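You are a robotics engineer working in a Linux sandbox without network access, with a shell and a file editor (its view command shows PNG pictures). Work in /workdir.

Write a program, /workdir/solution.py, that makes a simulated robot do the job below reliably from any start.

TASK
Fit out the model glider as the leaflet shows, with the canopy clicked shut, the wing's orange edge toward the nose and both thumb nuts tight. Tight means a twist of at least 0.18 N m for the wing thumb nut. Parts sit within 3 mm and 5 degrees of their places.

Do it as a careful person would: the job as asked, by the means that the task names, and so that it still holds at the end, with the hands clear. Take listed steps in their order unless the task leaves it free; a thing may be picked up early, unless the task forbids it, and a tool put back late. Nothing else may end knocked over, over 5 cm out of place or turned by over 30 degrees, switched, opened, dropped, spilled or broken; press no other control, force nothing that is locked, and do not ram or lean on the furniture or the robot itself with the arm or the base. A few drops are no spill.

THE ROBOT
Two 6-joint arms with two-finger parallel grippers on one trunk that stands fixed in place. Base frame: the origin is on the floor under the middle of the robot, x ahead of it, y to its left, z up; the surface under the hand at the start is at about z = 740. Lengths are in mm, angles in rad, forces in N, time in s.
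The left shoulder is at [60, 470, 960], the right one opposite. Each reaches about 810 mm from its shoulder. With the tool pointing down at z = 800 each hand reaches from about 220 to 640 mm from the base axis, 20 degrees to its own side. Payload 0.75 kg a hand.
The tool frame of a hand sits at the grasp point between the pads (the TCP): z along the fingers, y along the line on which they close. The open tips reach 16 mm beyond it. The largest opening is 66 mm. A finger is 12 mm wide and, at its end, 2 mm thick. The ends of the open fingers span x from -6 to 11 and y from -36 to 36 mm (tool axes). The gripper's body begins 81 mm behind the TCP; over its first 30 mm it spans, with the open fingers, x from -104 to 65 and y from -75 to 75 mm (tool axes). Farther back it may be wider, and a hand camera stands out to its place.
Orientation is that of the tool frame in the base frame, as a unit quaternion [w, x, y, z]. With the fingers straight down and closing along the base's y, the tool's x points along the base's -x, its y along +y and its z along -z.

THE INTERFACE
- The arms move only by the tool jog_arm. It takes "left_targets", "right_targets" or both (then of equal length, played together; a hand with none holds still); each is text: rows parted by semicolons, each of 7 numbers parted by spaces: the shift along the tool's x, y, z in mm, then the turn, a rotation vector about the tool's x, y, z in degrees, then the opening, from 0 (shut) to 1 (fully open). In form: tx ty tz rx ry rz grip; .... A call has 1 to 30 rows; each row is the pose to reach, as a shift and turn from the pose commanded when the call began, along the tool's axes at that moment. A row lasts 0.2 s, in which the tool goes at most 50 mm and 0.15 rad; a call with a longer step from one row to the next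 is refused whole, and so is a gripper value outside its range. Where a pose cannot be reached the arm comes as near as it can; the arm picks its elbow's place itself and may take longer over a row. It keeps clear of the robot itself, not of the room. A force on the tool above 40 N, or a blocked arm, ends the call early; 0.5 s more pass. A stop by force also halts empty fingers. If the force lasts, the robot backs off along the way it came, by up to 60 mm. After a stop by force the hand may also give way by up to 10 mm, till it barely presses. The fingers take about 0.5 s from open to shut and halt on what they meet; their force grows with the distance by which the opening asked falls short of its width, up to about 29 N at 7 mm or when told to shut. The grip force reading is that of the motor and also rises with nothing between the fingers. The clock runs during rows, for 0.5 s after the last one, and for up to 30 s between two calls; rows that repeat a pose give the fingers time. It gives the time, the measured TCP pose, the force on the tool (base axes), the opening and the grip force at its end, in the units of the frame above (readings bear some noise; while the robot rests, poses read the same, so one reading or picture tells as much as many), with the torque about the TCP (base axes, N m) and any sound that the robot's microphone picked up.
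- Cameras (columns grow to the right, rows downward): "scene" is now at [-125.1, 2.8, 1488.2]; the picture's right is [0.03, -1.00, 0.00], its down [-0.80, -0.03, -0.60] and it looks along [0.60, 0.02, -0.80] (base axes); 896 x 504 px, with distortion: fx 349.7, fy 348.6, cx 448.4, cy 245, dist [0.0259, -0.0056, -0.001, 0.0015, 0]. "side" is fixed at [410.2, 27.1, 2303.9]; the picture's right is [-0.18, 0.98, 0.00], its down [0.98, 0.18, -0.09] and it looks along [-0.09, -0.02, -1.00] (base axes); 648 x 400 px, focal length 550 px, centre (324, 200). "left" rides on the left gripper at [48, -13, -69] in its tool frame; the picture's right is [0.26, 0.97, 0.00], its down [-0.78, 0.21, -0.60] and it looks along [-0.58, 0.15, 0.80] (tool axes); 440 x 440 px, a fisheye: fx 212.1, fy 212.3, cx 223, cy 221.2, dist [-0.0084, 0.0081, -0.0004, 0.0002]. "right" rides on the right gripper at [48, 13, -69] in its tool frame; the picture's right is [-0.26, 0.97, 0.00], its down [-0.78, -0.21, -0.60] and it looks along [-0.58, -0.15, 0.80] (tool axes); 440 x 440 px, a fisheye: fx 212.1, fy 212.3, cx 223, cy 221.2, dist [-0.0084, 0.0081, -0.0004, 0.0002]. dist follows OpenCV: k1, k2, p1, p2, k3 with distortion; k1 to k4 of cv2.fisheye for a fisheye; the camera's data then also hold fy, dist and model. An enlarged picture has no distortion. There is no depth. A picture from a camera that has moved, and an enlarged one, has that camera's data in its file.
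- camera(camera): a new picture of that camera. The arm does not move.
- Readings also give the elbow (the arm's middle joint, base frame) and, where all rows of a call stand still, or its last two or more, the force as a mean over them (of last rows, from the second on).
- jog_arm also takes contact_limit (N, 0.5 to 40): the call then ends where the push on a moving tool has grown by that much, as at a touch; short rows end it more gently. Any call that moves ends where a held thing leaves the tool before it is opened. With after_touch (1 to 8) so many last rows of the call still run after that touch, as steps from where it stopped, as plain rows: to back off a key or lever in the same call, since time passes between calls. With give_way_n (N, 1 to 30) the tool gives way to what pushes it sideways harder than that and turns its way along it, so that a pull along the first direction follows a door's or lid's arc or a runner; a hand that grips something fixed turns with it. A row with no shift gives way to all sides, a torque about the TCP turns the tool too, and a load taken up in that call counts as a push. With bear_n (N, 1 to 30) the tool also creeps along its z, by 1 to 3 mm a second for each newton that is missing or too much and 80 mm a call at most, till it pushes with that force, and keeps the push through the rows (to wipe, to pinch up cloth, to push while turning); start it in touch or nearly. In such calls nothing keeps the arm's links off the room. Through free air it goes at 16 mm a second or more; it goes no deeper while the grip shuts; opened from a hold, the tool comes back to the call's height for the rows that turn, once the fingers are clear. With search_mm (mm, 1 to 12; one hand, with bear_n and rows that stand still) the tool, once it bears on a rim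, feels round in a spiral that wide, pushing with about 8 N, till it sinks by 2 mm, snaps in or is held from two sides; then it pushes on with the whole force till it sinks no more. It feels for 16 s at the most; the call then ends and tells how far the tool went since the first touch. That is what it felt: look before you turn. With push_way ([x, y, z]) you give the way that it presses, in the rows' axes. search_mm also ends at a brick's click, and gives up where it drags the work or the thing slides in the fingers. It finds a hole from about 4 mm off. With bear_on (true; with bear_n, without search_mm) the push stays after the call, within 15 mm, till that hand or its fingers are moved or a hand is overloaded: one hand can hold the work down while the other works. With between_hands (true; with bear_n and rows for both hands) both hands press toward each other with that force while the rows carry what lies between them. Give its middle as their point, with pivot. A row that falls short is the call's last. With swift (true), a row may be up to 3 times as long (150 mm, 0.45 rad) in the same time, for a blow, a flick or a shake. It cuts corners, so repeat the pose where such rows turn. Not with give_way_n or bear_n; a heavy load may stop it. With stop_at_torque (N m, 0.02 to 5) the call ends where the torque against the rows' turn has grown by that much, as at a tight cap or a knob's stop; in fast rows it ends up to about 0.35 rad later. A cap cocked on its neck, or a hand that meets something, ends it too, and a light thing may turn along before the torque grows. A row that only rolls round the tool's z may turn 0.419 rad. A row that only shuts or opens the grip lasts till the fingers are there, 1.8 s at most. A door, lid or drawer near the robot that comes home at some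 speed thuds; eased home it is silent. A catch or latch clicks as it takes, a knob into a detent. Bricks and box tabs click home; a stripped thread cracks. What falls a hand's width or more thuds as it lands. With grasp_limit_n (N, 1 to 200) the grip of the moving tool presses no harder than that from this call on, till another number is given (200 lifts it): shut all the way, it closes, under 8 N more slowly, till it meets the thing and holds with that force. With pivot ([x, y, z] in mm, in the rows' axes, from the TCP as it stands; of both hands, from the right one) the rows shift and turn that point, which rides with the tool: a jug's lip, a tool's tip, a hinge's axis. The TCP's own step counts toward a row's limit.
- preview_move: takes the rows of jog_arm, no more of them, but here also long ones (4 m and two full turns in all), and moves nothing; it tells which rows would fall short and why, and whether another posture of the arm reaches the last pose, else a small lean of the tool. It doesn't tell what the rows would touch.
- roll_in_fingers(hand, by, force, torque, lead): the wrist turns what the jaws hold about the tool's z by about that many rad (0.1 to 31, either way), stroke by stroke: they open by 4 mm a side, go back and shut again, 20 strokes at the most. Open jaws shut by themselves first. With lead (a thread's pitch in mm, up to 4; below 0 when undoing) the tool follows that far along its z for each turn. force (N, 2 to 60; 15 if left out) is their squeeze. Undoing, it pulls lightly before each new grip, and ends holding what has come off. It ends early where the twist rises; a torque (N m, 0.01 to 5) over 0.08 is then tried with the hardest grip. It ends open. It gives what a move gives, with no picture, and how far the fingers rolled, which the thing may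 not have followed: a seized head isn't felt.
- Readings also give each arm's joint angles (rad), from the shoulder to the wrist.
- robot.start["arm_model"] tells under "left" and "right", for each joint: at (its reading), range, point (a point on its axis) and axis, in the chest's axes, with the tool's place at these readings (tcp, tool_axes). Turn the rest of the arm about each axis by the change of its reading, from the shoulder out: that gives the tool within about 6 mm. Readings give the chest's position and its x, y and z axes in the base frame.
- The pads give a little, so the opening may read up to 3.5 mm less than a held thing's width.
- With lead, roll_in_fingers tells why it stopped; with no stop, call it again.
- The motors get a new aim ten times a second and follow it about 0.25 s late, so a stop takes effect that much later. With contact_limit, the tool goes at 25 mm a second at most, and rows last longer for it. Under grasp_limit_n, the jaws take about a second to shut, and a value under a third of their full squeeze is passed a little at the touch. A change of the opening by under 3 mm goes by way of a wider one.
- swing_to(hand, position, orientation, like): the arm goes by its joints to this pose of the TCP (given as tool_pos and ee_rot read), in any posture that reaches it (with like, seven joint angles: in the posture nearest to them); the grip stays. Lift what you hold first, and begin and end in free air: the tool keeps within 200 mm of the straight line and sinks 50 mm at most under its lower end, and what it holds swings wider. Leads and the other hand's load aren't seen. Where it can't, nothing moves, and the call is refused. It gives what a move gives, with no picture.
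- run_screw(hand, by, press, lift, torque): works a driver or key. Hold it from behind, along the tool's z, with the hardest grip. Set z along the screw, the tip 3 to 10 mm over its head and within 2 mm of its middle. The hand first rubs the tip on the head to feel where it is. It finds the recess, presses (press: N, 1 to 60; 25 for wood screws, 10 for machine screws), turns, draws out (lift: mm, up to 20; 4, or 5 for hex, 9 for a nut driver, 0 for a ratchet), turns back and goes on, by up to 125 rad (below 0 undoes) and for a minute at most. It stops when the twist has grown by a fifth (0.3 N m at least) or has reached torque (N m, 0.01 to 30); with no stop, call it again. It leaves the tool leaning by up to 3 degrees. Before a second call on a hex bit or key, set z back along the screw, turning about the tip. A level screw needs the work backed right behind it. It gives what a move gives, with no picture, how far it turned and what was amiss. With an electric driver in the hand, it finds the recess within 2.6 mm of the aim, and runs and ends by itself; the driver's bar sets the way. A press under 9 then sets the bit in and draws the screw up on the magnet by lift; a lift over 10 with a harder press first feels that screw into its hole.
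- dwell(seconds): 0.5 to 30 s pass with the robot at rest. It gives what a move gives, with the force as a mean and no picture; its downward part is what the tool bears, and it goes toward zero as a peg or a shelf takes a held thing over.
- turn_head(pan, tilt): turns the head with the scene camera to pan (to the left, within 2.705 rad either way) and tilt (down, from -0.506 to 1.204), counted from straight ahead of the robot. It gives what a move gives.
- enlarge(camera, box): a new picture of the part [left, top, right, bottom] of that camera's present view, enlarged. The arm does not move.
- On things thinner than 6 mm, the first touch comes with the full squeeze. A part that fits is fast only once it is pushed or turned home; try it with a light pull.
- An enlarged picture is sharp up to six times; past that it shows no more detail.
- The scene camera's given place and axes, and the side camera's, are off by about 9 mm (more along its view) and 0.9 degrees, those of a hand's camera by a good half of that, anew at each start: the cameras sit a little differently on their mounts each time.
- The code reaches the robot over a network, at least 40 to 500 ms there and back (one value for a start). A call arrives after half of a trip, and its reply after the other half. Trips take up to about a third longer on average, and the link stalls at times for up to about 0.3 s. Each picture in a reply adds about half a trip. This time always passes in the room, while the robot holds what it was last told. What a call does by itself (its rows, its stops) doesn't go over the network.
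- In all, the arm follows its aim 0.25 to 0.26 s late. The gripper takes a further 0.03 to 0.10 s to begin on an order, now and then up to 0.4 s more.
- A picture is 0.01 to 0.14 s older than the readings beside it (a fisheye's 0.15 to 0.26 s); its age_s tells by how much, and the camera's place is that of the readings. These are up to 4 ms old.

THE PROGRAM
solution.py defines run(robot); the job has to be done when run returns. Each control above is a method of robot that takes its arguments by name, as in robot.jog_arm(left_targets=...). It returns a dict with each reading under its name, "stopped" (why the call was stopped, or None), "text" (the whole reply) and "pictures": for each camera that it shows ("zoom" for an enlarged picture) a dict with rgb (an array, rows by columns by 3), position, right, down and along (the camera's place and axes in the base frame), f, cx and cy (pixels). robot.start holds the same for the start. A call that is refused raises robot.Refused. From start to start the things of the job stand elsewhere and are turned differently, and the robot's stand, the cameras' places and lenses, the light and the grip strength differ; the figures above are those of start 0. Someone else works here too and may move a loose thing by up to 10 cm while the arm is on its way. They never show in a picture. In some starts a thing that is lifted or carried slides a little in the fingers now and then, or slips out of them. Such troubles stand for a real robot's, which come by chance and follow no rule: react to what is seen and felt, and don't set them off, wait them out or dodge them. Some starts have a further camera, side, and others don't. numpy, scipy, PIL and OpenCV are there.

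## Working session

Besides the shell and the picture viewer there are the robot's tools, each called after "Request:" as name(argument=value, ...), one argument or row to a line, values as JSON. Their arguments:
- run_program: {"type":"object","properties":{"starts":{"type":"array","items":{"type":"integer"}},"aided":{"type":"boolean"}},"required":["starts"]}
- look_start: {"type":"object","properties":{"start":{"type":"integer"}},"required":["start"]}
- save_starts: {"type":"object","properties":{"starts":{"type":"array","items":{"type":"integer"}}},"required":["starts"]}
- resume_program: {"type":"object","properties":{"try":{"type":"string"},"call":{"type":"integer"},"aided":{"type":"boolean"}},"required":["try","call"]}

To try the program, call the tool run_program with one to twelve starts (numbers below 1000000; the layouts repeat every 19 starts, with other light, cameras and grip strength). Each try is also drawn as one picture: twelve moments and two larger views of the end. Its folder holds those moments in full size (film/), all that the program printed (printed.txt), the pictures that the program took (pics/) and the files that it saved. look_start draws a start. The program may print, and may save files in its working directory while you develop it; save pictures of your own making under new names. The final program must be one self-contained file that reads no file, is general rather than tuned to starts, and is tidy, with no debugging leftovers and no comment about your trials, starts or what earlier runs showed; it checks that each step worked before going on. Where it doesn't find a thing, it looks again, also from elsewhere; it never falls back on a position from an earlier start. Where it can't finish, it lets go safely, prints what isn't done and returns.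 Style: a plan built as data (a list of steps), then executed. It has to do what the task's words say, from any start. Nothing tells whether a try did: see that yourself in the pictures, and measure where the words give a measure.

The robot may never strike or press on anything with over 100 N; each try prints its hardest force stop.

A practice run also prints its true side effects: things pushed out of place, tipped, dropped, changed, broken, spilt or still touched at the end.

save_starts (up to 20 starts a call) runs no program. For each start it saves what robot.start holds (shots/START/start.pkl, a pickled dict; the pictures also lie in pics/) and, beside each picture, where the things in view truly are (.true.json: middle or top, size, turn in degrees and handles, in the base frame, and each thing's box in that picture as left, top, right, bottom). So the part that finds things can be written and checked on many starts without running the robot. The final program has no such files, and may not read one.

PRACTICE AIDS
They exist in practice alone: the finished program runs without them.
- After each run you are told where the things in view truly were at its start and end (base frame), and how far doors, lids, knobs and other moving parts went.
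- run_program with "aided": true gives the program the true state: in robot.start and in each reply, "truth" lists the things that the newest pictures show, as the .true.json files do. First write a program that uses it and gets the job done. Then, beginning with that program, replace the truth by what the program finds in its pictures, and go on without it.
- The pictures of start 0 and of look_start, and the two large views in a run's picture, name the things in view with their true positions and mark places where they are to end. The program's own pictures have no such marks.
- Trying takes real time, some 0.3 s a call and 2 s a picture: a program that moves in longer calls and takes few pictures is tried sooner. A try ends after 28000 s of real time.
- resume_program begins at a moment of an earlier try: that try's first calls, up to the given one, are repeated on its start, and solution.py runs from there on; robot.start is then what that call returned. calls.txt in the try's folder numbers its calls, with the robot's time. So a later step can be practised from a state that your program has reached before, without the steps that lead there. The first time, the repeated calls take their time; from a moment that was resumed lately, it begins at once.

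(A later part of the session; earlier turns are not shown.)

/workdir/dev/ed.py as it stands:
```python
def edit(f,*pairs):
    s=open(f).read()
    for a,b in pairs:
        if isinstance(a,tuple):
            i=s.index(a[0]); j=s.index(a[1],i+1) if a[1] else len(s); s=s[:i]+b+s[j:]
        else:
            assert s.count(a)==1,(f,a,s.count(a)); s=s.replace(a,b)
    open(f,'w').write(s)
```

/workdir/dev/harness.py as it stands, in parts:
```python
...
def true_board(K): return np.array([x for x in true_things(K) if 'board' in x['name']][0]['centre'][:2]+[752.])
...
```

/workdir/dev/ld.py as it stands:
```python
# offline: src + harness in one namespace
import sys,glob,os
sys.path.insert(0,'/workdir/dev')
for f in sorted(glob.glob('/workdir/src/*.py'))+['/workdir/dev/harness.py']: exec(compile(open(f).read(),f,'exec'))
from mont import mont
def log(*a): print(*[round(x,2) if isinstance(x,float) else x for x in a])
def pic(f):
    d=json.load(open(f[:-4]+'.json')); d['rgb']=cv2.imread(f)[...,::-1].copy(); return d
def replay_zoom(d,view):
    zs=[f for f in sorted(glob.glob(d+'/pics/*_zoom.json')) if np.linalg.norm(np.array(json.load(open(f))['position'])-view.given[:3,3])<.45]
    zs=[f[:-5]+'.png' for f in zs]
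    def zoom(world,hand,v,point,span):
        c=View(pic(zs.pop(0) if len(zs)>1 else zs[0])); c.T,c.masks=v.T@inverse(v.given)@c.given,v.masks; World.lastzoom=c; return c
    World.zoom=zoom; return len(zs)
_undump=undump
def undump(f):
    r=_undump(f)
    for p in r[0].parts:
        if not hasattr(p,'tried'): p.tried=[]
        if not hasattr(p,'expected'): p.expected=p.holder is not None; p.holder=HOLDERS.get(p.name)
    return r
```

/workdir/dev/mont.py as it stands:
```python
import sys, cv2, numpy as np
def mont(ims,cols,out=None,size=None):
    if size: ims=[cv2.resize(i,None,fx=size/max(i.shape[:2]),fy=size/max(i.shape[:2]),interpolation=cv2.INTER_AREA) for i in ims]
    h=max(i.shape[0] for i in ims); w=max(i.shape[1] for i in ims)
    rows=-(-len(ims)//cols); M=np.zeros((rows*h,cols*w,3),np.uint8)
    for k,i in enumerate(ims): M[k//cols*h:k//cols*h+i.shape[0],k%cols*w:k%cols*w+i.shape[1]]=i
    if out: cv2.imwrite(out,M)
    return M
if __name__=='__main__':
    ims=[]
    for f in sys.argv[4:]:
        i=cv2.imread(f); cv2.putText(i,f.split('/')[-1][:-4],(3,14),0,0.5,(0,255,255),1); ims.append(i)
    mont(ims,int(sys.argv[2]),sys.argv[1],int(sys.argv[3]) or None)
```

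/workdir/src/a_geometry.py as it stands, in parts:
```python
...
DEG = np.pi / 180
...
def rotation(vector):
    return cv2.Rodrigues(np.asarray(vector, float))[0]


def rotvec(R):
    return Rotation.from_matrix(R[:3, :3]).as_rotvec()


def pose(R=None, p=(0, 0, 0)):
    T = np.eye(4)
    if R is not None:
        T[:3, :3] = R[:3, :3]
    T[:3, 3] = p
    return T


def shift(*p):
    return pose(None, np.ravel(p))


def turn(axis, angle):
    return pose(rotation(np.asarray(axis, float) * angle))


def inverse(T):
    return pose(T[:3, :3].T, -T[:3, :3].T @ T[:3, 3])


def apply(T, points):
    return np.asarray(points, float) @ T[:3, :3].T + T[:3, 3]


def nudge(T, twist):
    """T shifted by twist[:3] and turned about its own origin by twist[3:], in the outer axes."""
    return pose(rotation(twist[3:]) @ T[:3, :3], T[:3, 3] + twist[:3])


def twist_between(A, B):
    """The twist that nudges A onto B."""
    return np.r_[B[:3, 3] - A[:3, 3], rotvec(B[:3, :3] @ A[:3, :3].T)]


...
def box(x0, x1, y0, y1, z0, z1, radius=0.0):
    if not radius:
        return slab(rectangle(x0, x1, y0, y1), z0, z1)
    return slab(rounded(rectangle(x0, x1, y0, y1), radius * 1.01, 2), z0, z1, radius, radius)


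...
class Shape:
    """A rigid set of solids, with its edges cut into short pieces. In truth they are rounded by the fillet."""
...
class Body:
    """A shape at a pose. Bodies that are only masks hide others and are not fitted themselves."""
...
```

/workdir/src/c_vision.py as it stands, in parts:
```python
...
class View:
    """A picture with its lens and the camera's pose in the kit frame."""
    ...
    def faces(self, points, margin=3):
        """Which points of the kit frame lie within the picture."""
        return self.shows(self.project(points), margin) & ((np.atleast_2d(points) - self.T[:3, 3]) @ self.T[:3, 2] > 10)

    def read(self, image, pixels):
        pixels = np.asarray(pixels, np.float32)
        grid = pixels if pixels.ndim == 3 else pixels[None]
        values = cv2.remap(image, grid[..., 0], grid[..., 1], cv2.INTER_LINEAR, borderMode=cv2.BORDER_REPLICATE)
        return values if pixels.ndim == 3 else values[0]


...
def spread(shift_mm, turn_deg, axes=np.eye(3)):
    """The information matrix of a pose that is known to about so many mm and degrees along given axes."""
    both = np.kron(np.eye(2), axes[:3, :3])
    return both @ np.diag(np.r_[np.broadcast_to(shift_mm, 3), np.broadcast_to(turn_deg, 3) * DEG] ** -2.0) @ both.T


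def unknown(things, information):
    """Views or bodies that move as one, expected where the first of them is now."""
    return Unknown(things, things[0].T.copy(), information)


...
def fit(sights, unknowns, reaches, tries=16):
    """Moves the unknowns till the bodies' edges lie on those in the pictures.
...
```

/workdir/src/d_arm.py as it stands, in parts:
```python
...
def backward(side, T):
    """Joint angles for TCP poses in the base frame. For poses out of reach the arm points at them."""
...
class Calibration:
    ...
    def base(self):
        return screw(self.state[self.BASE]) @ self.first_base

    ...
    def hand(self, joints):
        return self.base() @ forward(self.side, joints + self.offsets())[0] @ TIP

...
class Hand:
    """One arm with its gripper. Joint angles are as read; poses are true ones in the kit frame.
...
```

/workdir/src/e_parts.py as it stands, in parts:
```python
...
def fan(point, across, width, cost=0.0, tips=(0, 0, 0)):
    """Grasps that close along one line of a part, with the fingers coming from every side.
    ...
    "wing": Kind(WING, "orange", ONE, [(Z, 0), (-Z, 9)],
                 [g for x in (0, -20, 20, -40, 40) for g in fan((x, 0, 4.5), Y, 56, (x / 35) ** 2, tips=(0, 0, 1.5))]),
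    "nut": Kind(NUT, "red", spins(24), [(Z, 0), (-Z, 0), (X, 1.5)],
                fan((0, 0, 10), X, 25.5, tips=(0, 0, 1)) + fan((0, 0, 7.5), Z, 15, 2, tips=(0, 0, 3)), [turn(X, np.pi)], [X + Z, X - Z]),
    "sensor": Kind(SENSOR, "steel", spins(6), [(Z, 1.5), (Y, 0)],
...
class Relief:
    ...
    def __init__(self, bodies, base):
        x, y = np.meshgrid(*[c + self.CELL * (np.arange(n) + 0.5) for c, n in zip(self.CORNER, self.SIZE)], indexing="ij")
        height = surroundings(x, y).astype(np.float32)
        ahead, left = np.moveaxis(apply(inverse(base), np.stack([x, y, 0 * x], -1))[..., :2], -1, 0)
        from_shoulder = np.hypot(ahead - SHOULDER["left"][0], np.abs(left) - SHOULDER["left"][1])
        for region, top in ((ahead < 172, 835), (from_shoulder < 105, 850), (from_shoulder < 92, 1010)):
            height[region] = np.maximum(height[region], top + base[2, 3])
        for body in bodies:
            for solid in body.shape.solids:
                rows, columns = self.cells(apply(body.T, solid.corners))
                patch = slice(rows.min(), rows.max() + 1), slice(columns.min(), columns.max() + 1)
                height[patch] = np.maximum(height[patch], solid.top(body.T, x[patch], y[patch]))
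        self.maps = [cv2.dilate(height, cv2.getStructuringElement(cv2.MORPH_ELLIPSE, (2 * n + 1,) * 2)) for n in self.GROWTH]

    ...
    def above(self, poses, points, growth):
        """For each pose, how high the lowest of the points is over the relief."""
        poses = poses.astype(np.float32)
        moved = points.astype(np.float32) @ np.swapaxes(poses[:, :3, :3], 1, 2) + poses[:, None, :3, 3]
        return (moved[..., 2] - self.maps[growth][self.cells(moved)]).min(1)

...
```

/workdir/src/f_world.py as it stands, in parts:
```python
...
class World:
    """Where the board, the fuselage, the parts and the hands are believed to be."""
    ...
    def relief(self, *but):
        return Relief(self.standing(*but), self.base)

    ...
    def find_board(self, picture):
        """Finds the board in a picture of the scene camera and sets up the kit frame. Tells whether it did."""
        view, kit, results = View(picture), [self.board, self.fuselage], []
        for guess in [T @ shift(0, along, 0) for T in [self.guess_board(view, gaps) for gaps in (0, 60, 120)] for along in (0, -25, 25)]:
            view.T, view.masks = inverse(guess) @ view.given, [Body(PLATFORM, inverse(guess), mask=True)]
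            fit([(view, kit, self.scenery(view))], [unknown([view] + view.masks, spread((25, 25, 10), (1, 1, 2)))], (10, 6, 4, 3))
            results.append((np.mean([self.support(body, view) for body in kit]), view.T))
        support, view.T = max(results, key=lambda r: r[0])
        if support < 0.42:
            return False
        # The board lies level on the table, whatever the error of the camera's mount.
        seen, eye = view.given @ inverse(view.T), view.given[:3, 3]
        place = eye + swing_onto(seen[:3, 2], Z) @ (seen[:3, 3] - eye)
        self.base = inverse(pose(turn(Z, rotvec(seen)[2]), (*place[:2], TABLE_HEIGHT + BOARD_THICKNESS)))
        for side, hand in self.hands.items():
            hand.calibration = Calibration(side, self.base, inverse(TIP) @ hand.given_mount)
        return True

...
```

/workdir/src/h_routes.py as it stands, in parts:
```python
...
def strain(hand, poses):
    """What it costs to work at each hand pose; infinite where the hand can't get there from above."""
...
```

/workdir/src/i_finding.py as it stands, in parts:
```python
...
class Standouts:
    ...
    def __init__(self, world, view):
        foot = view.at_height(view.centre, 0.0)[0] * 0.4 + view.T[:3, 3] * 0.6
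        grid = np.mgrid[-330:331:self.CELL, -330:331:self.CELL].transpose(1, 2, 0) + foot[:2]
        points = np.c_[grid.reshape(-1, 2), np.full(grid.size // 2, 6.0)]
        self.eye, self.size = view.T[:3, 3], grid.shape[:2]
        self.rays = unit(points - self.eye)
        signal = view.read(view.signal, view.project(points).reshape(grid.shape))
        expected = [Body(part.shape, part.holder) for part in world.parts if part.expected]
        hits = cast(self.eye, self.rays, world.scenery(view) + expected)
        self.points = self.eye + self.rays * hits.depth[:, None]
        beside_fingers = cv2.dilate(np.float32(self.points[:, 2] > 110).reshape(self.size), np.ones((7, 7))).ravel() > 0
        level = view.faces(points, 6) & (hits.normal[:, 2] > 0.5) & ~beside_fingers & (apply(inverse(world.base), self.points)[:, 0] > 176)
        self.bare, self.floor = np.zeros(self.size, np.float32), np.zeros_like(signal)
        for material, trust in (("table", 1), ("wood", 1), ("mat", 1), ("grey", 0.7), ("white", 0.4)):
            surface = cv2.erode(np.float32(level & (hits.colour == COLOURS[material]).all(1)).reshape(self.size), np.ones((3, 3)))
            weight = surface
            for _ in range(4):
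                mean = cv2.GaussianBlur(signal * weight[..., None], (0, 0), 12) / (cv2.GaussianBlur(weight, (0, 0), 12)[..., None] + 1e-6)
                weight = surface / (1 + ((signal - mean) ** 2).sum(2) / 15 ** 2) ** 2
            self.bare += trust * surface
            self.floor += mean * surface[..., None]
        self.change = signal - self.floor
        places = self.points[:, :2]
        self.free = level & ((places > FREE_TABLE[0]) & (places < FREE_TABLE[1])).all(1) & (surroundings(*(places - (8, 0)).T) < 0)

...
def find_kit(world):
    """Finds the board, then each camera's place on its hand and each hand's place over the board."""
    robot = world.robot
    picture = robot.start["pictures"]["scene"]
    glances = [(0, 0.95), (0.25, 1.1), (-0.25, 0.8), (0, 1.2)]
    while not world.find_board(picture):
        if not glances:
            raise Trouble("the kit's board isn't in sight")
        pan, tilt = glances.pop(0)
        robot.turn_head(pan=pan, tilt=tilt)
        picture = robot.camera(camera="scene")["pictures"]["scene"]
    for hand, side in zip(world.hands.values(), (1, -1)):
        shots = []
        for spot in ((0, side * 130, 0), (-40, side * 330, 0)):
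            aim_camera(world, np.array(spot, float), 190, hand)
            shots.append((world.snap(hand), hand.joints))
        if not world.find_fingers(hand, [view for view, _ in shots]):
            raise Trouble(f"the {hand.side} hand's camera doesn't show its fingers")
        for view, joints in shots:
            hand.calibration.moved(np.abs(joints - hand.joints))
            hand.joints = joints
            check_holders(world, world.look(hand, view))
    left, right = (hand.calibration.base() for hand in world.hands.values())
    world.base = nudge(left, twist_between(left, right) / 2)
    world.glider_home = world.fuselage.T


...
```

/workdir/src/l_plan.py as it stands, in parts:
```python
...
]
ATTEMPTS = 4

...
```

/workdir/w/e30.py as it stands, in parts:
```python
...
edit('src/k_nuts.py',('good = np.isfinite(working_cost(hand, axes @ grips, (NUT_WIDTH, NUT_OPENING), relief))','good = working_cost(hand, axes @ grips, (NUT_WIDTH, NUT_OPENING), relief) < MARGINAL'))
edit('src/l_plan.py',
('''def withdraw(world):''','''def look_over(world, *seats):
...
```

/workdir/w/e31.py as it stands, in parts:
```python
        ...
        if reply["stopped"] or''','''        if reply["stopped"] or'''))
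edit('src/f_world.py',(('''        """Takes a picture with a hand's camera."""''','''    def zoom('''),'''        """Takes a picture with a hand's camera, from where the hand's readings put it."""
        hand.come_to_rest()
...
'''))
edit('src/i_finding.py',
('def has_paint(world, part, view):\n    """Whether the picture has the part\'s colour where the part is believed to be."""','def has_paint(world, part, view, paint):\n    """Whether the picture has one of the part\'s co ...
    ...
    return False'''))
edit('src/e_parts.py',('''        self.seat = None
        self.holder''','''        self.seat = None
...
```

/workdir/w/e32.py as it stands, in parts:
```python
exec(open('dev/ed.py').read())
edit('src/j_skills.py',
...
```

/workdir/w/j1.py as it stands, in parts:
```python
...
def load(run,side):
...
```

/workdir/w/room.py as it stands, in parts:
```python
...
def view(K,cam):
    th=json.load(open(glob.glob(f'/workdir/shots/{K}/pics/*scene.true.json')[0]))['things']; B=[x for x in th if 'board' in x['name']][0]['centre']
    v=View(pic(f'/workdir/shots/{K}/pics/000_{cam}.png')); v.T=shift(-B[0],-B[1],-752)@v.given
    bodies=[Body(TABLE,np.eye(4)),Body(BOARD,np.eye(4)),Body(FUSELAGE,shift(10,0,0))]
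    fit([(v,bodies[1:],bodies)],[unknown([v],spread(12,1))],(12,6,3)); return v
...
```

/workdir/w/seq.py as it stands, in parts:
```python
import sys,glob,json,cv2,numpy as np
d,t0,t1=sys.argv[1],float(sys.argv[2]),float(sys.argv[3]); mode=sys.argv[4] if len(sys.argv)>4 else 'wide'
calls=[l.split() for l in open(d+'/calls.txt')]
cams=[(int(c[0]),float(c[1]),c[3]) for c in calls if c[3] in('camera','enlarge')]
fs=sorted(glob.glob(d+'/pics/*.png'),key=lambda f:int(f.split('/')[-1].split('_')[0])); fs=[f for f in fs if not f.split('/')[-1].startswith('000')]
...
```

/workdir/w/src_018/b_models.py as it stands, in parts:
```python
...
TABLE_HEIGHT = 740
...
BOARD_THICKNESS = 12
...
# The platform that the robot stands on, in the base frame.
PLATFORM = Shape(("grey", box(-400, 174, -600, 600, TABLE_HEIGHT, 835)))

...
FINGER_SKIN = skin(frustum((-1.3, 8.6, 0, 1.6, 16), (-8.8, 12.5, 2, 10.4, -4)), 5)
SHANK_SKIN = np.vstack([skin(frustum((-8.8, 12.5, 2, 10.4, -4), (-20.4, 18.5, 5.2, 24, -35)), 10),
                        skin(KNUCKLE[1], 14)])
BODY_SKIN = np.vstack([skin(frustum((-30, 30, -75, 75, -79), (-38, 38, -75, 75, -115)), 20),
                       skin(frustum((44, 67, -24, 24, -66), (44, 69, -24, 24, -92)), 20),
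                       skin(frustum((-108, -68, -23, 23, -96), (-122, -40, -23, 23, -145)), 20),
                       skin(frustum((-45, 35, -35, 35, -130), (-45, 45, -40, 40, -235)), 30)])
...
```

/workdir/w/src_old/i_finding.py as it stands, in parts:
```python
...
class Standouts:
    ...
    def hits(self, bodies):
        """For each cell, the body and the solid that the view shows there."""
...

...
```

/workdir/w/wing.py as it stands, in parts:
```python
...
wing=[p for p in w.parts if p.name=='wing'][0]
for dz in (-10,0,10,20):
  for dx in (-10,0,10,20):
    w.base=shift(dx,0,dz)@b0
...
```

View /workdir/w/seq.png

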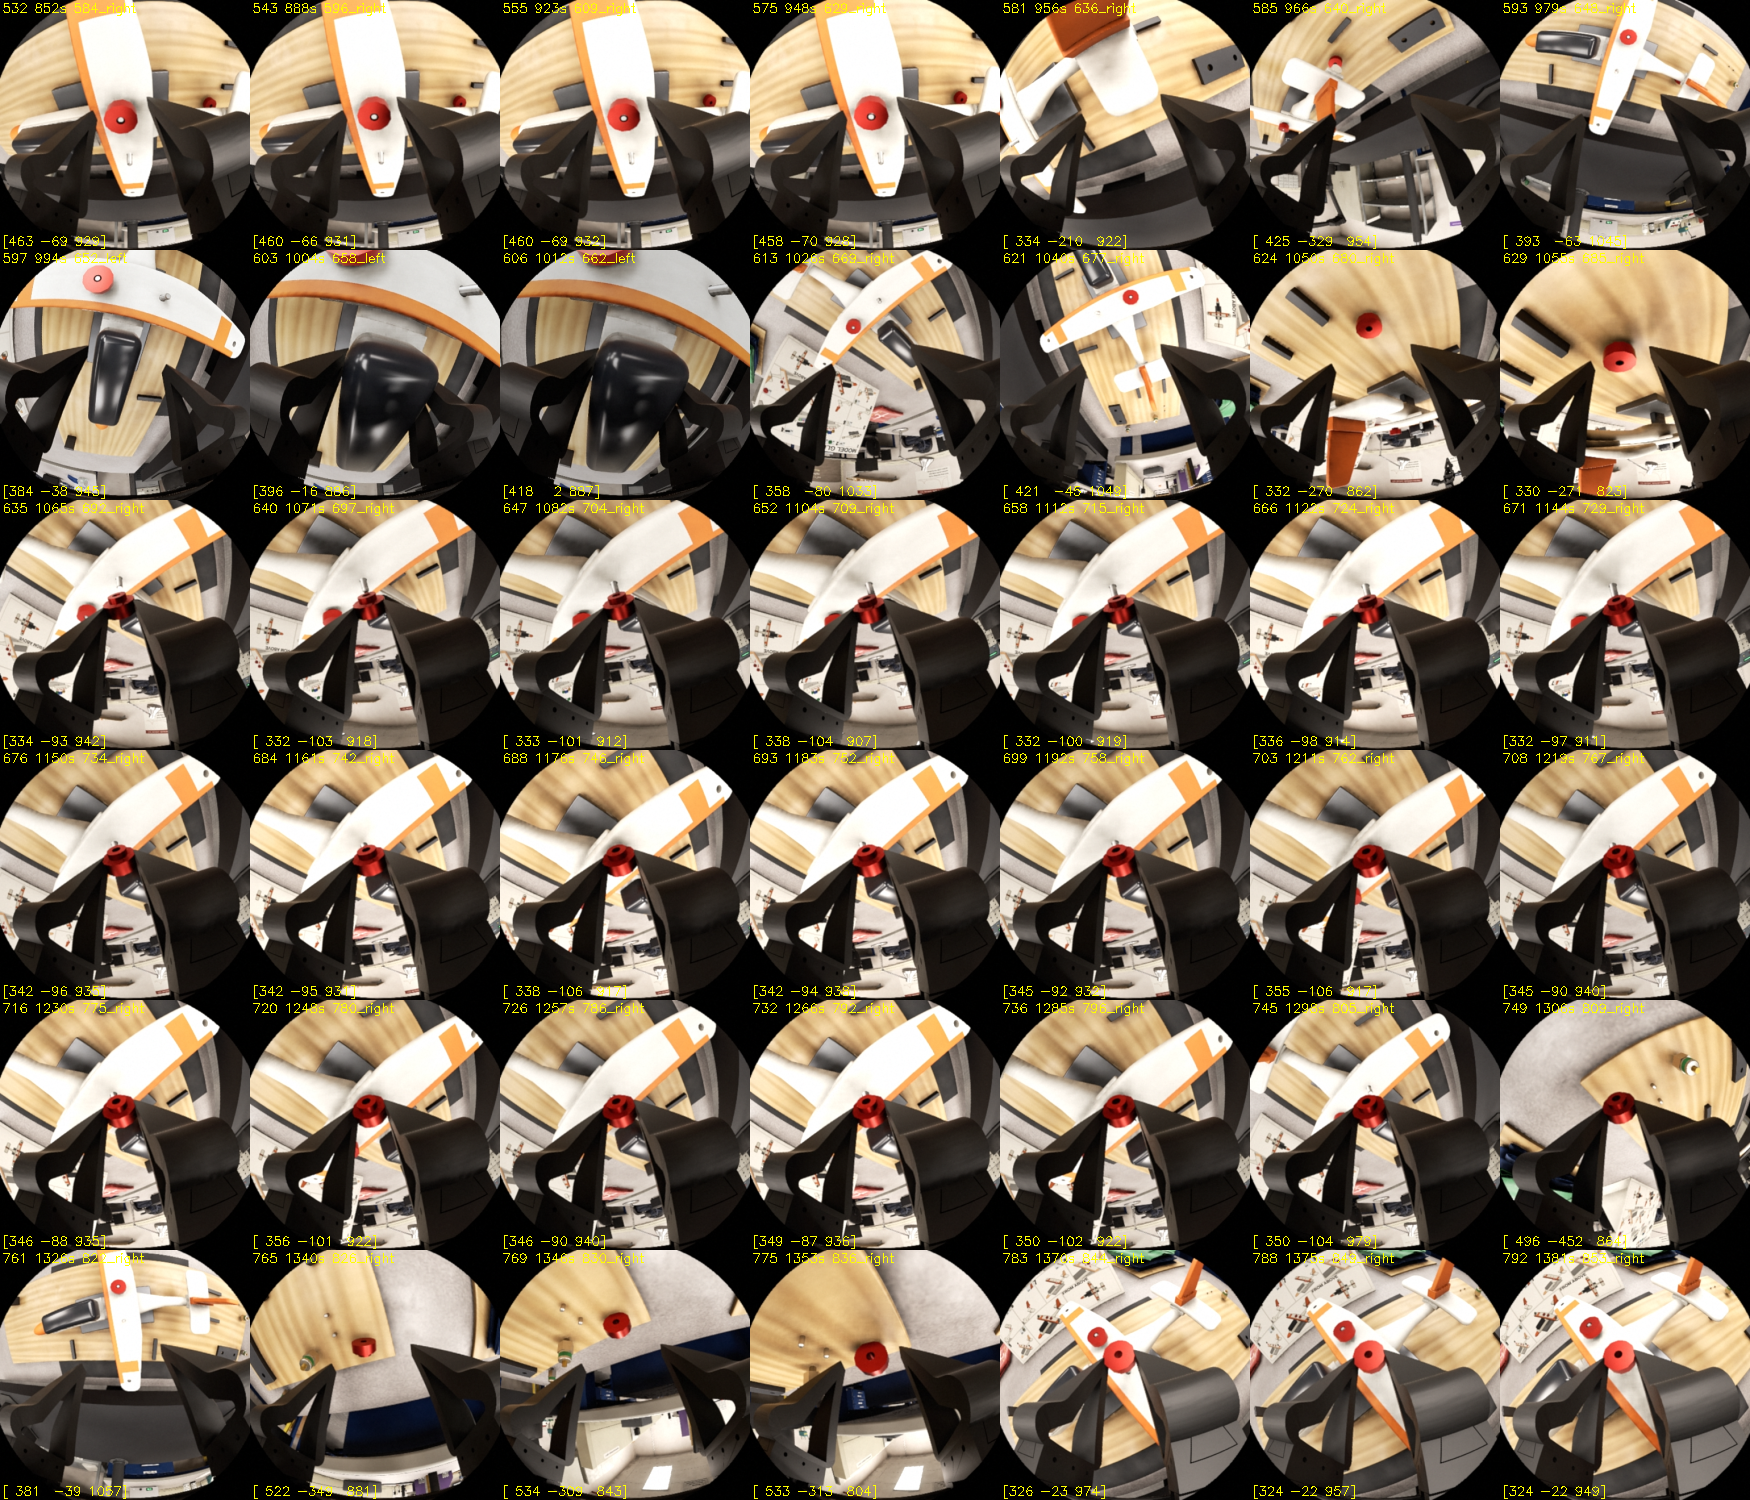

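```bash
cd /workdir && sed -n 605,626p runs/024_start217/calls.txt; grep -H "STOPPED" runs/0{19,2[0-3]}_start*/log.txt | grep -v "contact\|torque\|push on\|twist" | cut -c1-220 | head -30; python3 w/seq.py runs/024_start219 230 520; cat runs/024_start219/printed.txt
```

```text
605 1011.5 s dwell
606 1011.7 s camera
607 1014.9 s jog_arm
608 1016.0 s jog_arm
609 1018.1 s jog_arm
610 1021.7 s jog_arm
611 1024.9 s jog_arm
612 1026.1 s dwell
613 1026.2 s camera
614 1032.8 s jog_arm
615 1033.9 s jog_arm
616 1034.8 s jog_arm
617 1035.8 s jog_arm
618 1036.8 s jog_arm
619 1039.0 s jog_arm
620 1040.2 s dwell
621 1040.4 s camera
622 1048.2 s jog_arm
623 1049.4 s dwell
624 1049.6 s camera
625 1050.3 s enlarge
626 1052.2 s jog_arm
runs/019_start76/log.txt:[50 74] STOPPED jog_arm stopped in row 3 (left hand): it sank and bears again, or is held from two sides; the commanded pose is now the measured one
runs/019_start76/log.txt:[88 122] STOPPED jog_arm stopped in row 3 (left hand): it sank and bears again, or is held from two sides; the commanded pose is now the measured one
runs/019_start76/log.txt:[125 169] STOPPED jog_arm stopped in row 3 (left hand): it sank and bears again, or is held from two sides; the commanded pose is now the measured one
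runs/019_start76/log.txt:[158 216] STOPPED jog_arm stopped in row 3 (left hand): it sank and bears again, or is held from two sides; the commanded pose is now the measured one
runs/019_start76/log.txt:[249 341] STOPPED jog_arm stopped in row 3 (right hand): it sank and bears again, or is held from two sides; the commanded pose is now the measured one
runs/019_start76/log.txt:[671 1117] STOPPED jog_arm stopped in row 3 (right hand): it sank and bears again, or is held from two sides; the commanded pose is now the measured one
runs/019_start76/log.txt:[738 1235] STOPPED jog_arm stopped in row 3 (right hand): it sank and bears again, or is held from two sides; the commanded pose is now the measured one
runs/019_start77/log.txt:[275 405] STOPPED jog_arm stopped in row 2 (left hand): the force on the tool changed by as much as was asked; the commanded pose now lies on the row's line, as far along as the tool got
runs/019_start77/log.txt:[404 579] STOPPED jog_arm stopped in row 3 (right hand): it sank and bears again, or is held from two sides; the commanded pose is now the measured one
runs/019_start77/log.txt:[475 678] STOPPED jog_arm stopped in row 5 (right hand): the held thing left the tool; the commanded pose is now the measured one
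runs/019_start77/log.txt:[507 735] STOPPED jog_arm stopped in row 3 (right hand): it sank and bears again, or is held from two sides; the commanded pose is now the measured one
runs/019_start77/log.txt:[869 1431] STOPPED jog_arm stopped in row 3 (right hand): it sank and bears again, or is held from two sides; the commanded pose is now the measured one
runs/019_start77/log.txt:[919 1512] STOPPED jog_arm stopped in row 3 (right hand): it sank and bears again, or is held from two sides; the commanded pose is now the measured one
runs/019_start80/log.txt:[97 141] STOPPED jog_arm stopped in row 3 (left hand): it sank and bears again, or is held from two sides; the commanded pose is now the measured one
runs/019_start80/log.txt:[131 186] STOPPED jog_arm stopped in row 3 (left hand): it sank and bears again, or is held from two sides; the commanded pose is now the measured one
runs/019_start80/log.txt:[201 284] STOPPED jog_arm stopped in row 3 (left hand): it sank and bears again, or is held from two sides; the commanded pose is now the measured one
runs/019_start80/log.txt:[246 361] STOPPED jog_arm stopped in row 2 (left hand): the force on the tool changed by as much as was asked; the commanded pose now lies on the row's line, as far along as the tool got
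runs/019_start80/log.txt:[292 429] STOPPED jog_arm stopped in row 3 (right hand): it sank and bears again, or is held from two sides; the commanded pose is now the measured one
runs/019_start81/log.txt:[38 78] STOPPED jog_arm stopped in row 9 (left hand): the held thing left the tool; the commanded pose is now the measured one
runs/019_start81/log.txt:[73 146] STOPPED jog_arm stopped in row 3 (left hand): it sank and bears again, or is held from two sides; the commanded pose is now the measured one
runs/019_start81/log.txt:[111 212] STOPPED jog_arm stopped in row 3 (left hand): it sank and bears again, or is held from two sides; the commanded pose is now the measured one
runs/019_start81/log.txt:[462 775] STOPPED jog_arm stopped in row 3 (left hand): it sank and bears again, or is held from two sides; the commanded pose is now the measured one
runs/019_start81/log.txt:[508 854] STOPPED jog_arm stopped in row 3 (left hand): it sank and bears again, or is held from two sides; the commanded pose is now the measured one
runs/019_start81/log.txt:[580 986] STOPPED jog_arm stopped in row 3 (right hand): it sank and bears again, or is held from two sides; the commanded pose is now the measured one
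runs/019_start81/log.txt:[625 1070] STOPPED jog_arm stopped in row 3 (right hand): it sank and bears again, or is held from two sides; the commanded pose is now the measured one
runs/019_start82/log.txt:[181 291] STOPPED jog_arm stopped in row 3 (left hand): it sank and bears again, or is held from two sides; the commanded pose is now the measured one
runs/019_start82/log.txt:[276 425] STOPPED jog_arm stopped in row 3 (left hand): it sank and bears again, or is held from two sides; the commanded pose is now the measured one
runs/019_start82/log.txt:[641 1096] STOPPED jog_arm stopped in row 3 (left hand): it sank and bears again, or is held from two sides; the commanded pose is now the measured one
runs/019_start82/log.txt:[850 1544] STOPPED jog_arm stopped in row 2 (right hand): the force on the tool changed by as much as was asked; the commanded pose now lies on the row's line, as far along as the tool got
runs/019_start83/log.txt:[354 579] STOPPED jog_arm stopped in row 3 (right hand): it sank and bears again, or is held from two sides; the commanded pose is now the measured one
280 280
Couldn't click the canopy shut: the canopy isn't in its place.
The glider is fitted out.
```

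View /workdir/w/seq.png

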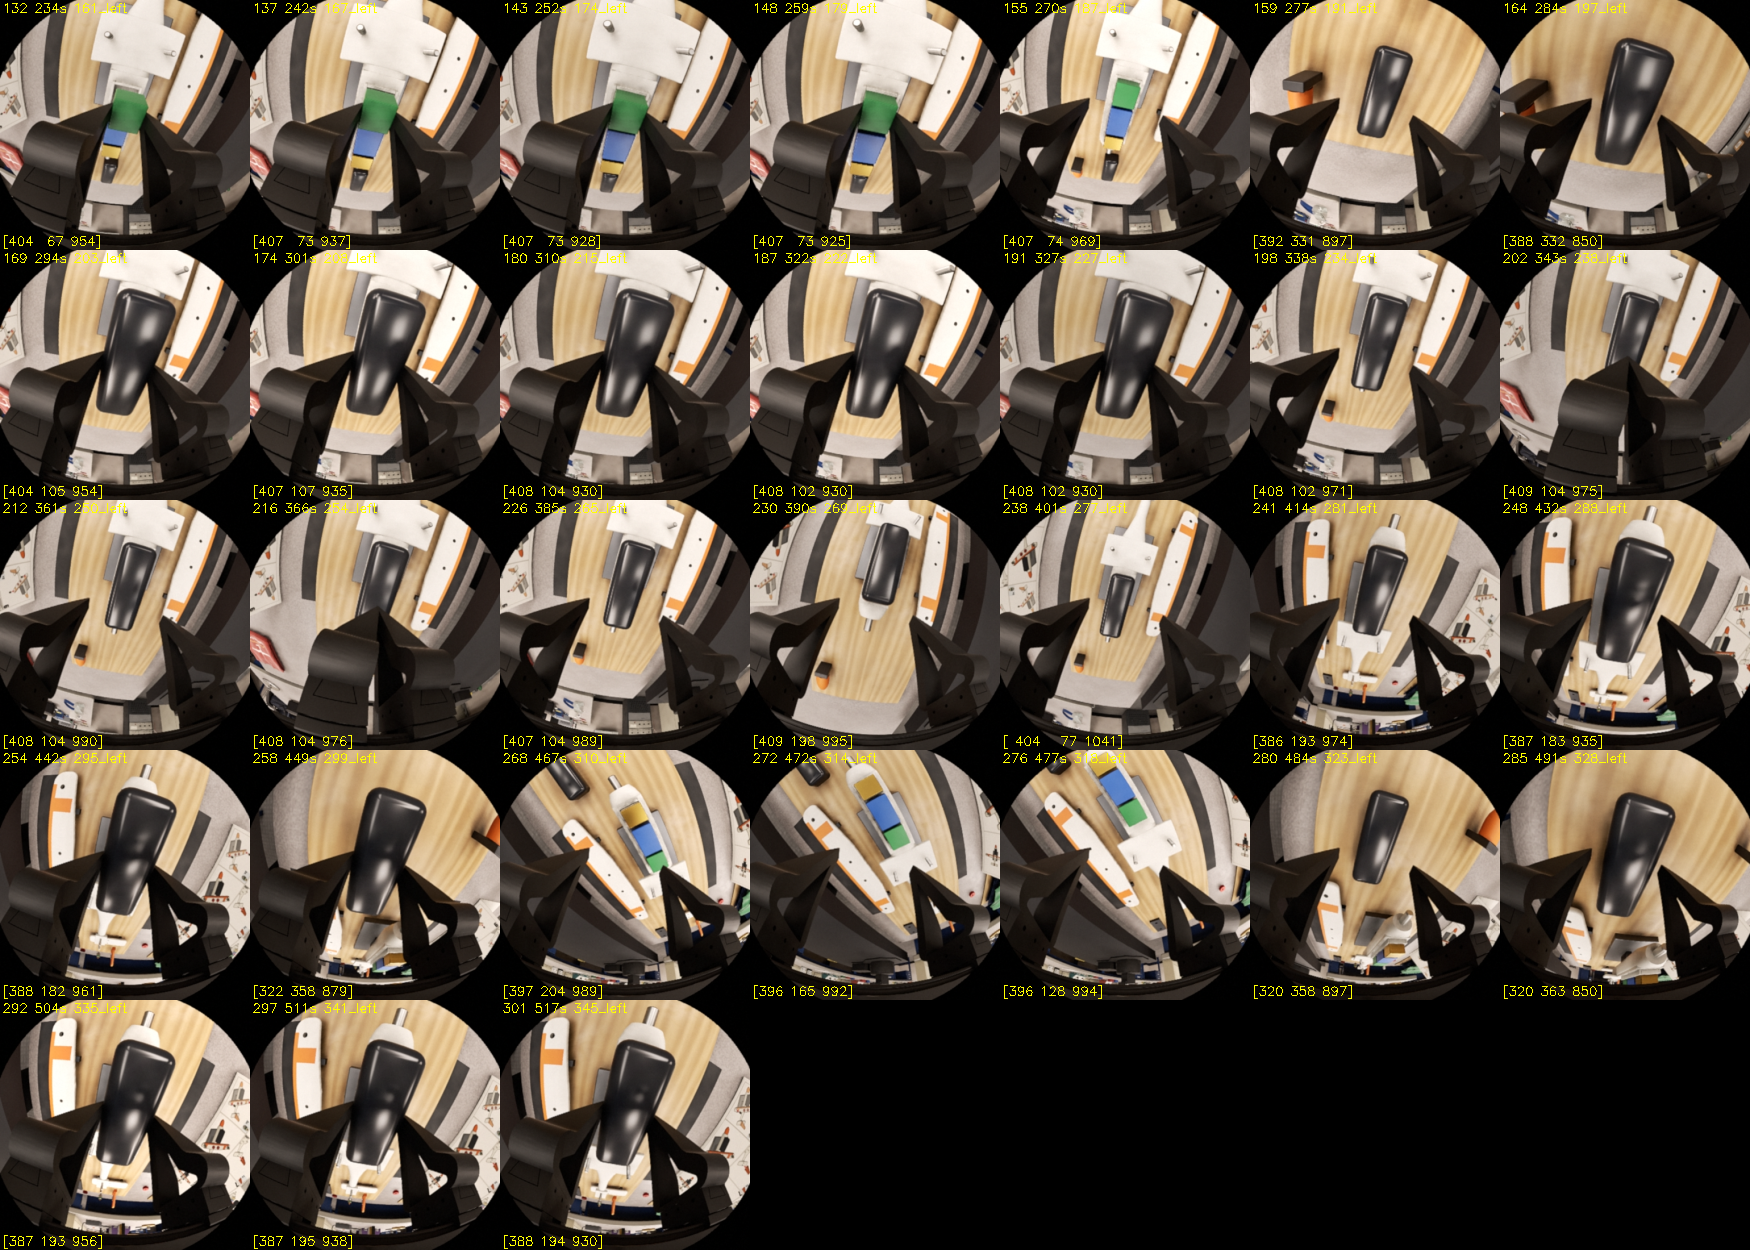

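```bash
cd /workdir && grep -H -B2 -A2 "passed its limit\|blocked" runs/0{1[5-9],2[0-3]}_start*/log.txt | cut -c1-200 | head -90; cat > w/s217.py <<'EOF'
exec(open('/workdir/dev/ld.py').read())
r=pickle.load(open('/workdir/shots/8/start.pkl','rb'))
class R: start=r
h=Hand(R,'right',[])
for f in ('669','677','680'):
    v=View(pic(f'/workdir/runs/024_start217/pics/{f}_right.png')); T=v.given@inverse(h.given_mount); log(f,T[:3,3].round(),backward('right',T))
EOF
python3 w/s217.py
```

```text
669 [400. -33. 977.] [ 0.9   0.54  1.08  0.03  1.28 -0.15]
677 [410. -84. 975.] [0.81 0.54 1.08 0.06 1.44 2.38]
680 [ 364. -207.  815.] [ 0.59  0.3   2.13  0.57  0.47 -1.18]
```

```bash
cd /workdir && python3 - <<'EOF'
exec(open('dev/ed.py').read())
edit('src/b_models.py',("""PLATFORM = Shape(("grey", box(-400, 174, -600, 600, TABLE_HEIGHT, 835)))""",
"""PLATFORM_EDGE = 177
PLATFORM_HEIGHT = 835
PLATFORM = Shape(("grey", box(-400, PLATFORM_EDGE, -603, 603, TABLE_HEIGHT, PLATFORM_HEIGHT)))"""))
edit('src/e_parts.py',("((ahead < 172, 835), (from","((ahead < PLATFORM_EDGE - 4, PLATFORM_HEIGHT), (from"),
("""                 [g for x in (0, -20, 20, -40, 40) for g in fan((x, 0, 4.5), Y, 56, (x / 35) ** 2, tips=(0, 0, 1.5))]),
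""","""                 [g for x in (0, -20, 20, -40, 40) for g in fan((x, 0, 4.5), Y, 56, (x / 35) ** 2, tips=(0, 0, 1.5))]
                 + [g for roll in (-5, 5) for g in fan((0, 0, 4.5), rotation(roll * DEG * X) @ Y, 56, 3, tips=(0, 0, 1))]),
"""))
edit('src/f_world.py',("""        self.base = inverse(pose(turn(Z, rotvec(seen)[2]), (*place[:2], TABLE_HEIGHT + BOARD_THICKNESS)))
""","""        platform = Body(PLATFORM, inverse(pose(turn(Z, rotvec(seen)[2]), (*place[:2], TABLE_HEIGHT + BOARD_THICKNESS))))
        # The outline of the robot's platform tells its place beside the board better than that mount does.
        doubt = spread((15, 15, 0.1), (0.01, 0.01, 1))
        fit([(view, [platform], [self.table, self.board, platform])], [unknown([platform], doubt)], (15, 8, 3))
        self.base = platform.T
"""))
edit('src/i_finding.py',("""    left, right = (hand.calibration.base() for hand in world.hands.values())
    world.base = nudge(left, twist_between(left, right) / 2)
""",""),
("""        level = view.faces(points, 6) & (hits.normal[:, 2] > 0.5) & ~beside_fingers & (apply(inverse(world.base), self.points)[:, 0] > 176)
""","""        off_platform = apply(inverse(world.base), self.points)[:, 0] > PLATFORM_EDGE + 1
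        level = view.faces(points, 6) & (hits.normal[:, 2] > 0.5) & ~beside_fingers & off_platform
"""))
edit('src/l_plan.py',("ATTEMPTS = 4","ATTEMPTS = 6"))
EOF
grep -n "def fan" -A9 src/e_parts.py; cat > w/stand3.py <<'EOF'
exec(open('/workdir/dev/ld.py').read())
from multiprocessing import Pool
class R: pass
def one(K):
    r=R(); r.start=pickle.load(open(f'/workdir/shots/{K}/start.pkl','rb')); w=World(r); ok=w.find_board(r.start['pictures']['scene']); tb=true_board(K)
    return '%d:%s%s'%(K,'' if ok else 'FAIL',np.r_[w.base[:3,3]+w.base[:3,:3]@tb,rotvec(w.base)[2]/DEG].round(1).tolist())
Ks=sorted(int(k) for k in os.listdir('/workdir/shots') if k.isdigit())
with Pool(2) as p: print(*p.map(one,Ks))
EOF
OMP_NUM_THREADS=1 timeout 560 python3 w/stand3.py; sed -i 's/for dz in (-10,0,10,20)/for dz in (0,)/; s/for dx in (-10,0,10,20)/for dx in (-3,0,2,4,6,8,10,12)/' w/wing.py; python3 w/wing.py 12;  python3 w/wing.py 2
```

```text
14:def fan(point, across, width, cost=0.0, tips=(0, 0, 0)):
15-    """Grasps that close along one line of a part, with the fingers coming from every side.
16-
17-    The fingertips are off the point by tips, in the hand's axes.
18-    """
19-    first = np.cross(across, Z if abs(across[2]) < 0.5 else X)
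20-    ways = [rotation(across * angle) @ first for angle in np.arange(0, 360, 7.5) * DEG]
21-    return [Grasp(pose(np.c_[np.cross(y, z), y, z], point) @ shift(tips), width, cost) for z in ways for y in (across, -across)]
22-
23-
0:[0.3, 0.9, 0.0, -0.0] 1:[1.0, 1.0, 0.0, -0.1] 2:[-0.1, -0.6, 0.0, 0.4] 3:[0.2, 0.2, -0.0, -0.1] 4:[-0.3, -1.0, -0.0, 0.0] 5:[0.6, -1.0, 0.0, -0.0] 6:[0.1, 0.2, 0.0, 0.0] 7:[-0.2, 0.2, -0.0, 0.0] 8:[-0.3, -0.7, -0.0, 0.0] 9:[0.4, 0.1, 0.0, -0.0] 10:[-0.2, -1.1, -0.0, -0.5] 11:[-0.0, 0.0, -0.0, 0.0] 12:[0.2, -0.3, 0.0, 0.0] 13:[0.1, -0.0, -0.0, -0.0] 14:[1.6, -1.4, 0.0, -0.1] 15:[0.0, 0.2, 0.0, 0.0] 16:[0.9, 0.2, -0.0, -0.0] 17:[-0.1, 0.0, -0.0, 0.0] 18:[-0.2, 0.5, -0.0, -0.0] 53:[0.2, 0.2, 0.0, 0.0] 100:[0.5, 0.1, 0.0, 0.0] 101:[0.8, -0.5, 0.0, -0.0] 102:[0.2, -0.2, 0.0, -0.0] 103:[-0.1, -0.5, -0.0, 0.0] 104:[0.7, -0.3, 0.0, -0.0] 105:[0.0, -0.3, -0.0, -0.5] 106:[0.4, -0.4, 0.0, -0.0] 107:[-0.1, 0.4, -0.0, 0.0] 108:[-0.2, 0.8, -0.0, 0.0] 109:[0.0, 0.1, -0.0, -0.0] 110:[-0.4, -0.6, -0.0, 0.0] 111:[2.9, 1.5, 0.0, -0.0] 112:[-0.1, -0.0, -0.0, 0.0] 113:[-0.0, 0.1, 0.0, -0.0] 114:[-0.3, 0.6, -0.0, 0.0] 115:[0.4, 0.0, 0.0, -0.0] 116:[-0.1, -0.6, -0.0, 0.4] 117:[0.2, 0.1, -0.0, -0.0] 118:[0.2, -0.2, 0.0, 0.0] 119:[1.4, 2.2, 0.0, -0.0] 120:[0.5, -0.6, 0.0, -0.0] 121:[-0.1, -0.1, -0.0, -0.0] 122:[0.0, 0.1, -0.0, -0.0] 123:[0.3, -0.2, -0.0, -0.1] 124:[-0.1, -0.7, -0.0, -0.5] 125:[0.0, 1.0, 0.0, 0.0] 126:[-0.3, 0.3, 0.0, -0.0] 127:[0.1, 0.2, 0.0, 0.0] 128:[0.1, 1.2, -0.0, -0.0] 129:[-0.1, -0.2, -0.0, -0.0] 130:[1.0, 1.9, -0.0, -0.1] 131:[0.3, 0.4, -0.0, 0.0] 132:[-0.5, 0.3, -0.0, 0.0] 133:[-0.2, 0.5, -0.0, 0.0] 134:[0.3, 0.1, -0.0, -0.0] 135:[-0.4, -0.1, 0.0, 0.5] 136:[0.4, 0.6, -0.0, -0.0] 137:[0.4, 0.2, 0.0, -0.0] 138:[1.6, -1.1, 0.0, -0.1]
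0 -3 left 0.74 2.01 inf right 0.74 0.37 1.49 1.49
0 0 left 0.74 1.95 inf right 0.74 0.37 1.49 1.49
0 2 left 0.74 1.9 inf right 0.74 0.37 1.49 1.49
0 4 left 0.74 1.86 inf right 0.74 0.37 1.49 1.49
0 6 left 0.74 1.82 inf right 0.74 0.37 1.49 1.49
0 8 left inf 1.79 inf right inf 0.37 inf None
0 10 left inf 1.75 inf right inf 0.37 inf None
0 12 left inf 1.72 inf right inf 0.37 inf None
0 -3 left 0.74 2.07 inf right 0.74 0.37 1.51 1.51
0 0 left 0.74 1.99 inf right 0.74 0.37 1.5 1.5
0 2 left 0.74 1.95 inf right 0.74 0.37 1.49 1.49
0 4 left 0.74 1.9 inf right 0.74 0.37 1.49 1.49
0 6 left 0.74 1.86 inf right 0.74 0.37 1.49 1.49
0 8 left 0.74 1.82 inf right 0.74 0.37 1.49 1.49
0 10 left 0.74 1.78 inf right 0.74 0.37 1.49 1.49
0 12 left 0.74 1.75 inf right 0.74 0.37 1.49 1.49
```

```bash
cd /workdir && cat >> w/wing.py <<'EOF'
w.base=shift(9,0,0)@b0; rel=w.relief(wing); h=w.hands['right']
for g in wing.kind.grasps:
    T=wing.T@g.hand
    if T[2,2]<-.99 and abs(g.hand[0,3])<5:
        both=lambda P:np.vstack([(P+(0,q/2,0))*(1,s,1) for q in (56,66) for s in (-1,1)])
        log(g.cost,T[:3,2].round(2),rel.above(T[None],both(FINGER_SKIN),0),rel.above(T[None],both(SHANK_SKIN),1)-1,rel.above(T[None],BODY_SKIN,2)-4,strain(h,T[None]))
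EOF
sed -i 's/for dx in (-3,0,2,4,6,8,10,12)/for dx in (0,)/' w/wing.py; python3 w/wing.py 12
```

```text
0 0 left 0.74 1.95 inf right 0.74 0.37 1.49 1.49
0.0 [ 0.    0.13 -0.99] [11.37] [-12.23] [3.68] [0.02]
0.0 [ 0.    0.13 -0.99] [11.38] [-12.91] [2.74] [0.02]
0.0 [ 0.  0. -1.] [12.] [-8.] [4.] [0.]
0.0 [ 0.  0. -1.] [12.] [-8.] [4.] [0.]
0.0 [-0.   -0.13 -0.99] [11.38] [-12.91] [4.7] [0.02]
0.0 [-0.   -0.13 -0.99] [11.37] [-12.23] [3.95] [0.06]
3 [ 0.09  0.   -0.99] [9.5] [-25.84] [13.26] [0.08]
3 [ 0.09  0.   -0.99] [9.5] [-25.84] [10.6] [0.26]
3 [-0.09  0.   -0.99] [9.5] [-17.63] [-2.74] [0.08]
3 [-0.09  0.   -0.99] [9.5] [-17.63] [-2.74] [0.08]
```

```bash
cd /workdir && python3 - <<'EOF'
exec(open('dev/ed.py').read())
edit('src/e_parts.py',("""                 [g for x in (0, -20, 20, -40, 40) for g in fan((x, 0, 4.5), Y, 56, (x / 35) ** 2, tips=(0, 0, 1.5))]
                 + [g for roll in (-5, 5) for g in fan((0, 0, 4.5), rotation(roll * DEG * X) @ Y, 56, 3, tips=(0, 0, 1))]),
""","""                 [g for x in (0, -20, 20, -40, 40) for g in fan((x, 0, 4.5), Y, 56, (x / 35) ** 2, tips=(0, 0, 1.5))]
                 + [g for x in (-40, 40) for roll in (-4, 4) for g in fan((x, 0, 4.5), rotation(roll * DEG * X) @ Y, 56, 4, (0, 0, 1))]),
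"""))
EOF
sed -i 's/for dx in (0,)/for dx in (0,4,6,8,10,12)/; s/abs(g.hand\[0,3\])<5/g.cost>3.5/' w/wing.py; python3 w/wing.py 12
```

```text
0 0 left 0.74 1.95 inf right 0.74 0.37 1.49 1.49
0 4 left 0.74 1.86 inf right 0.74 0.37 1.49 1.49
0 6 left 0.74 1.82 inf right 0.74 0.37 1.49 1.49
0 8 left inf 1.79 inf right 3.21 0.37 5.35 5.35
0 10 left inf 1.75 inf right inf 0.37 inf None
0 12 left inf 1.72 inf right inf 0.37 inf None
4 [ 0.07  0.   -1.  ] [10.1] [-24.71] [9.28] [0.05]
4 [ 0.07  0.   -1.  ] [10.1] [-24.71] [9.55] [0.14]
4 [-0.07  0.   -1.  ] [10.1] [-16.51] [-1.18] [0.05]
4 [-0.07  0.   -1.  ] [10.1] [-16.51] [-1.18] [0.05]
4 [ 0.07  0.   -1.  ] [10.1] [-24.71] [14.82] [0.05]
4 [ 0.07  0.   -1.  ] [10.1] [-24.71] [14.82] [0.34]
4 [-0.07  0.   -1.  ] [10.1] [-4.13] [-7.53] [0.05]
4 [-0.07  0.   -1.  ] [10.1] [-16.51] [-7.53] [0.05]
```

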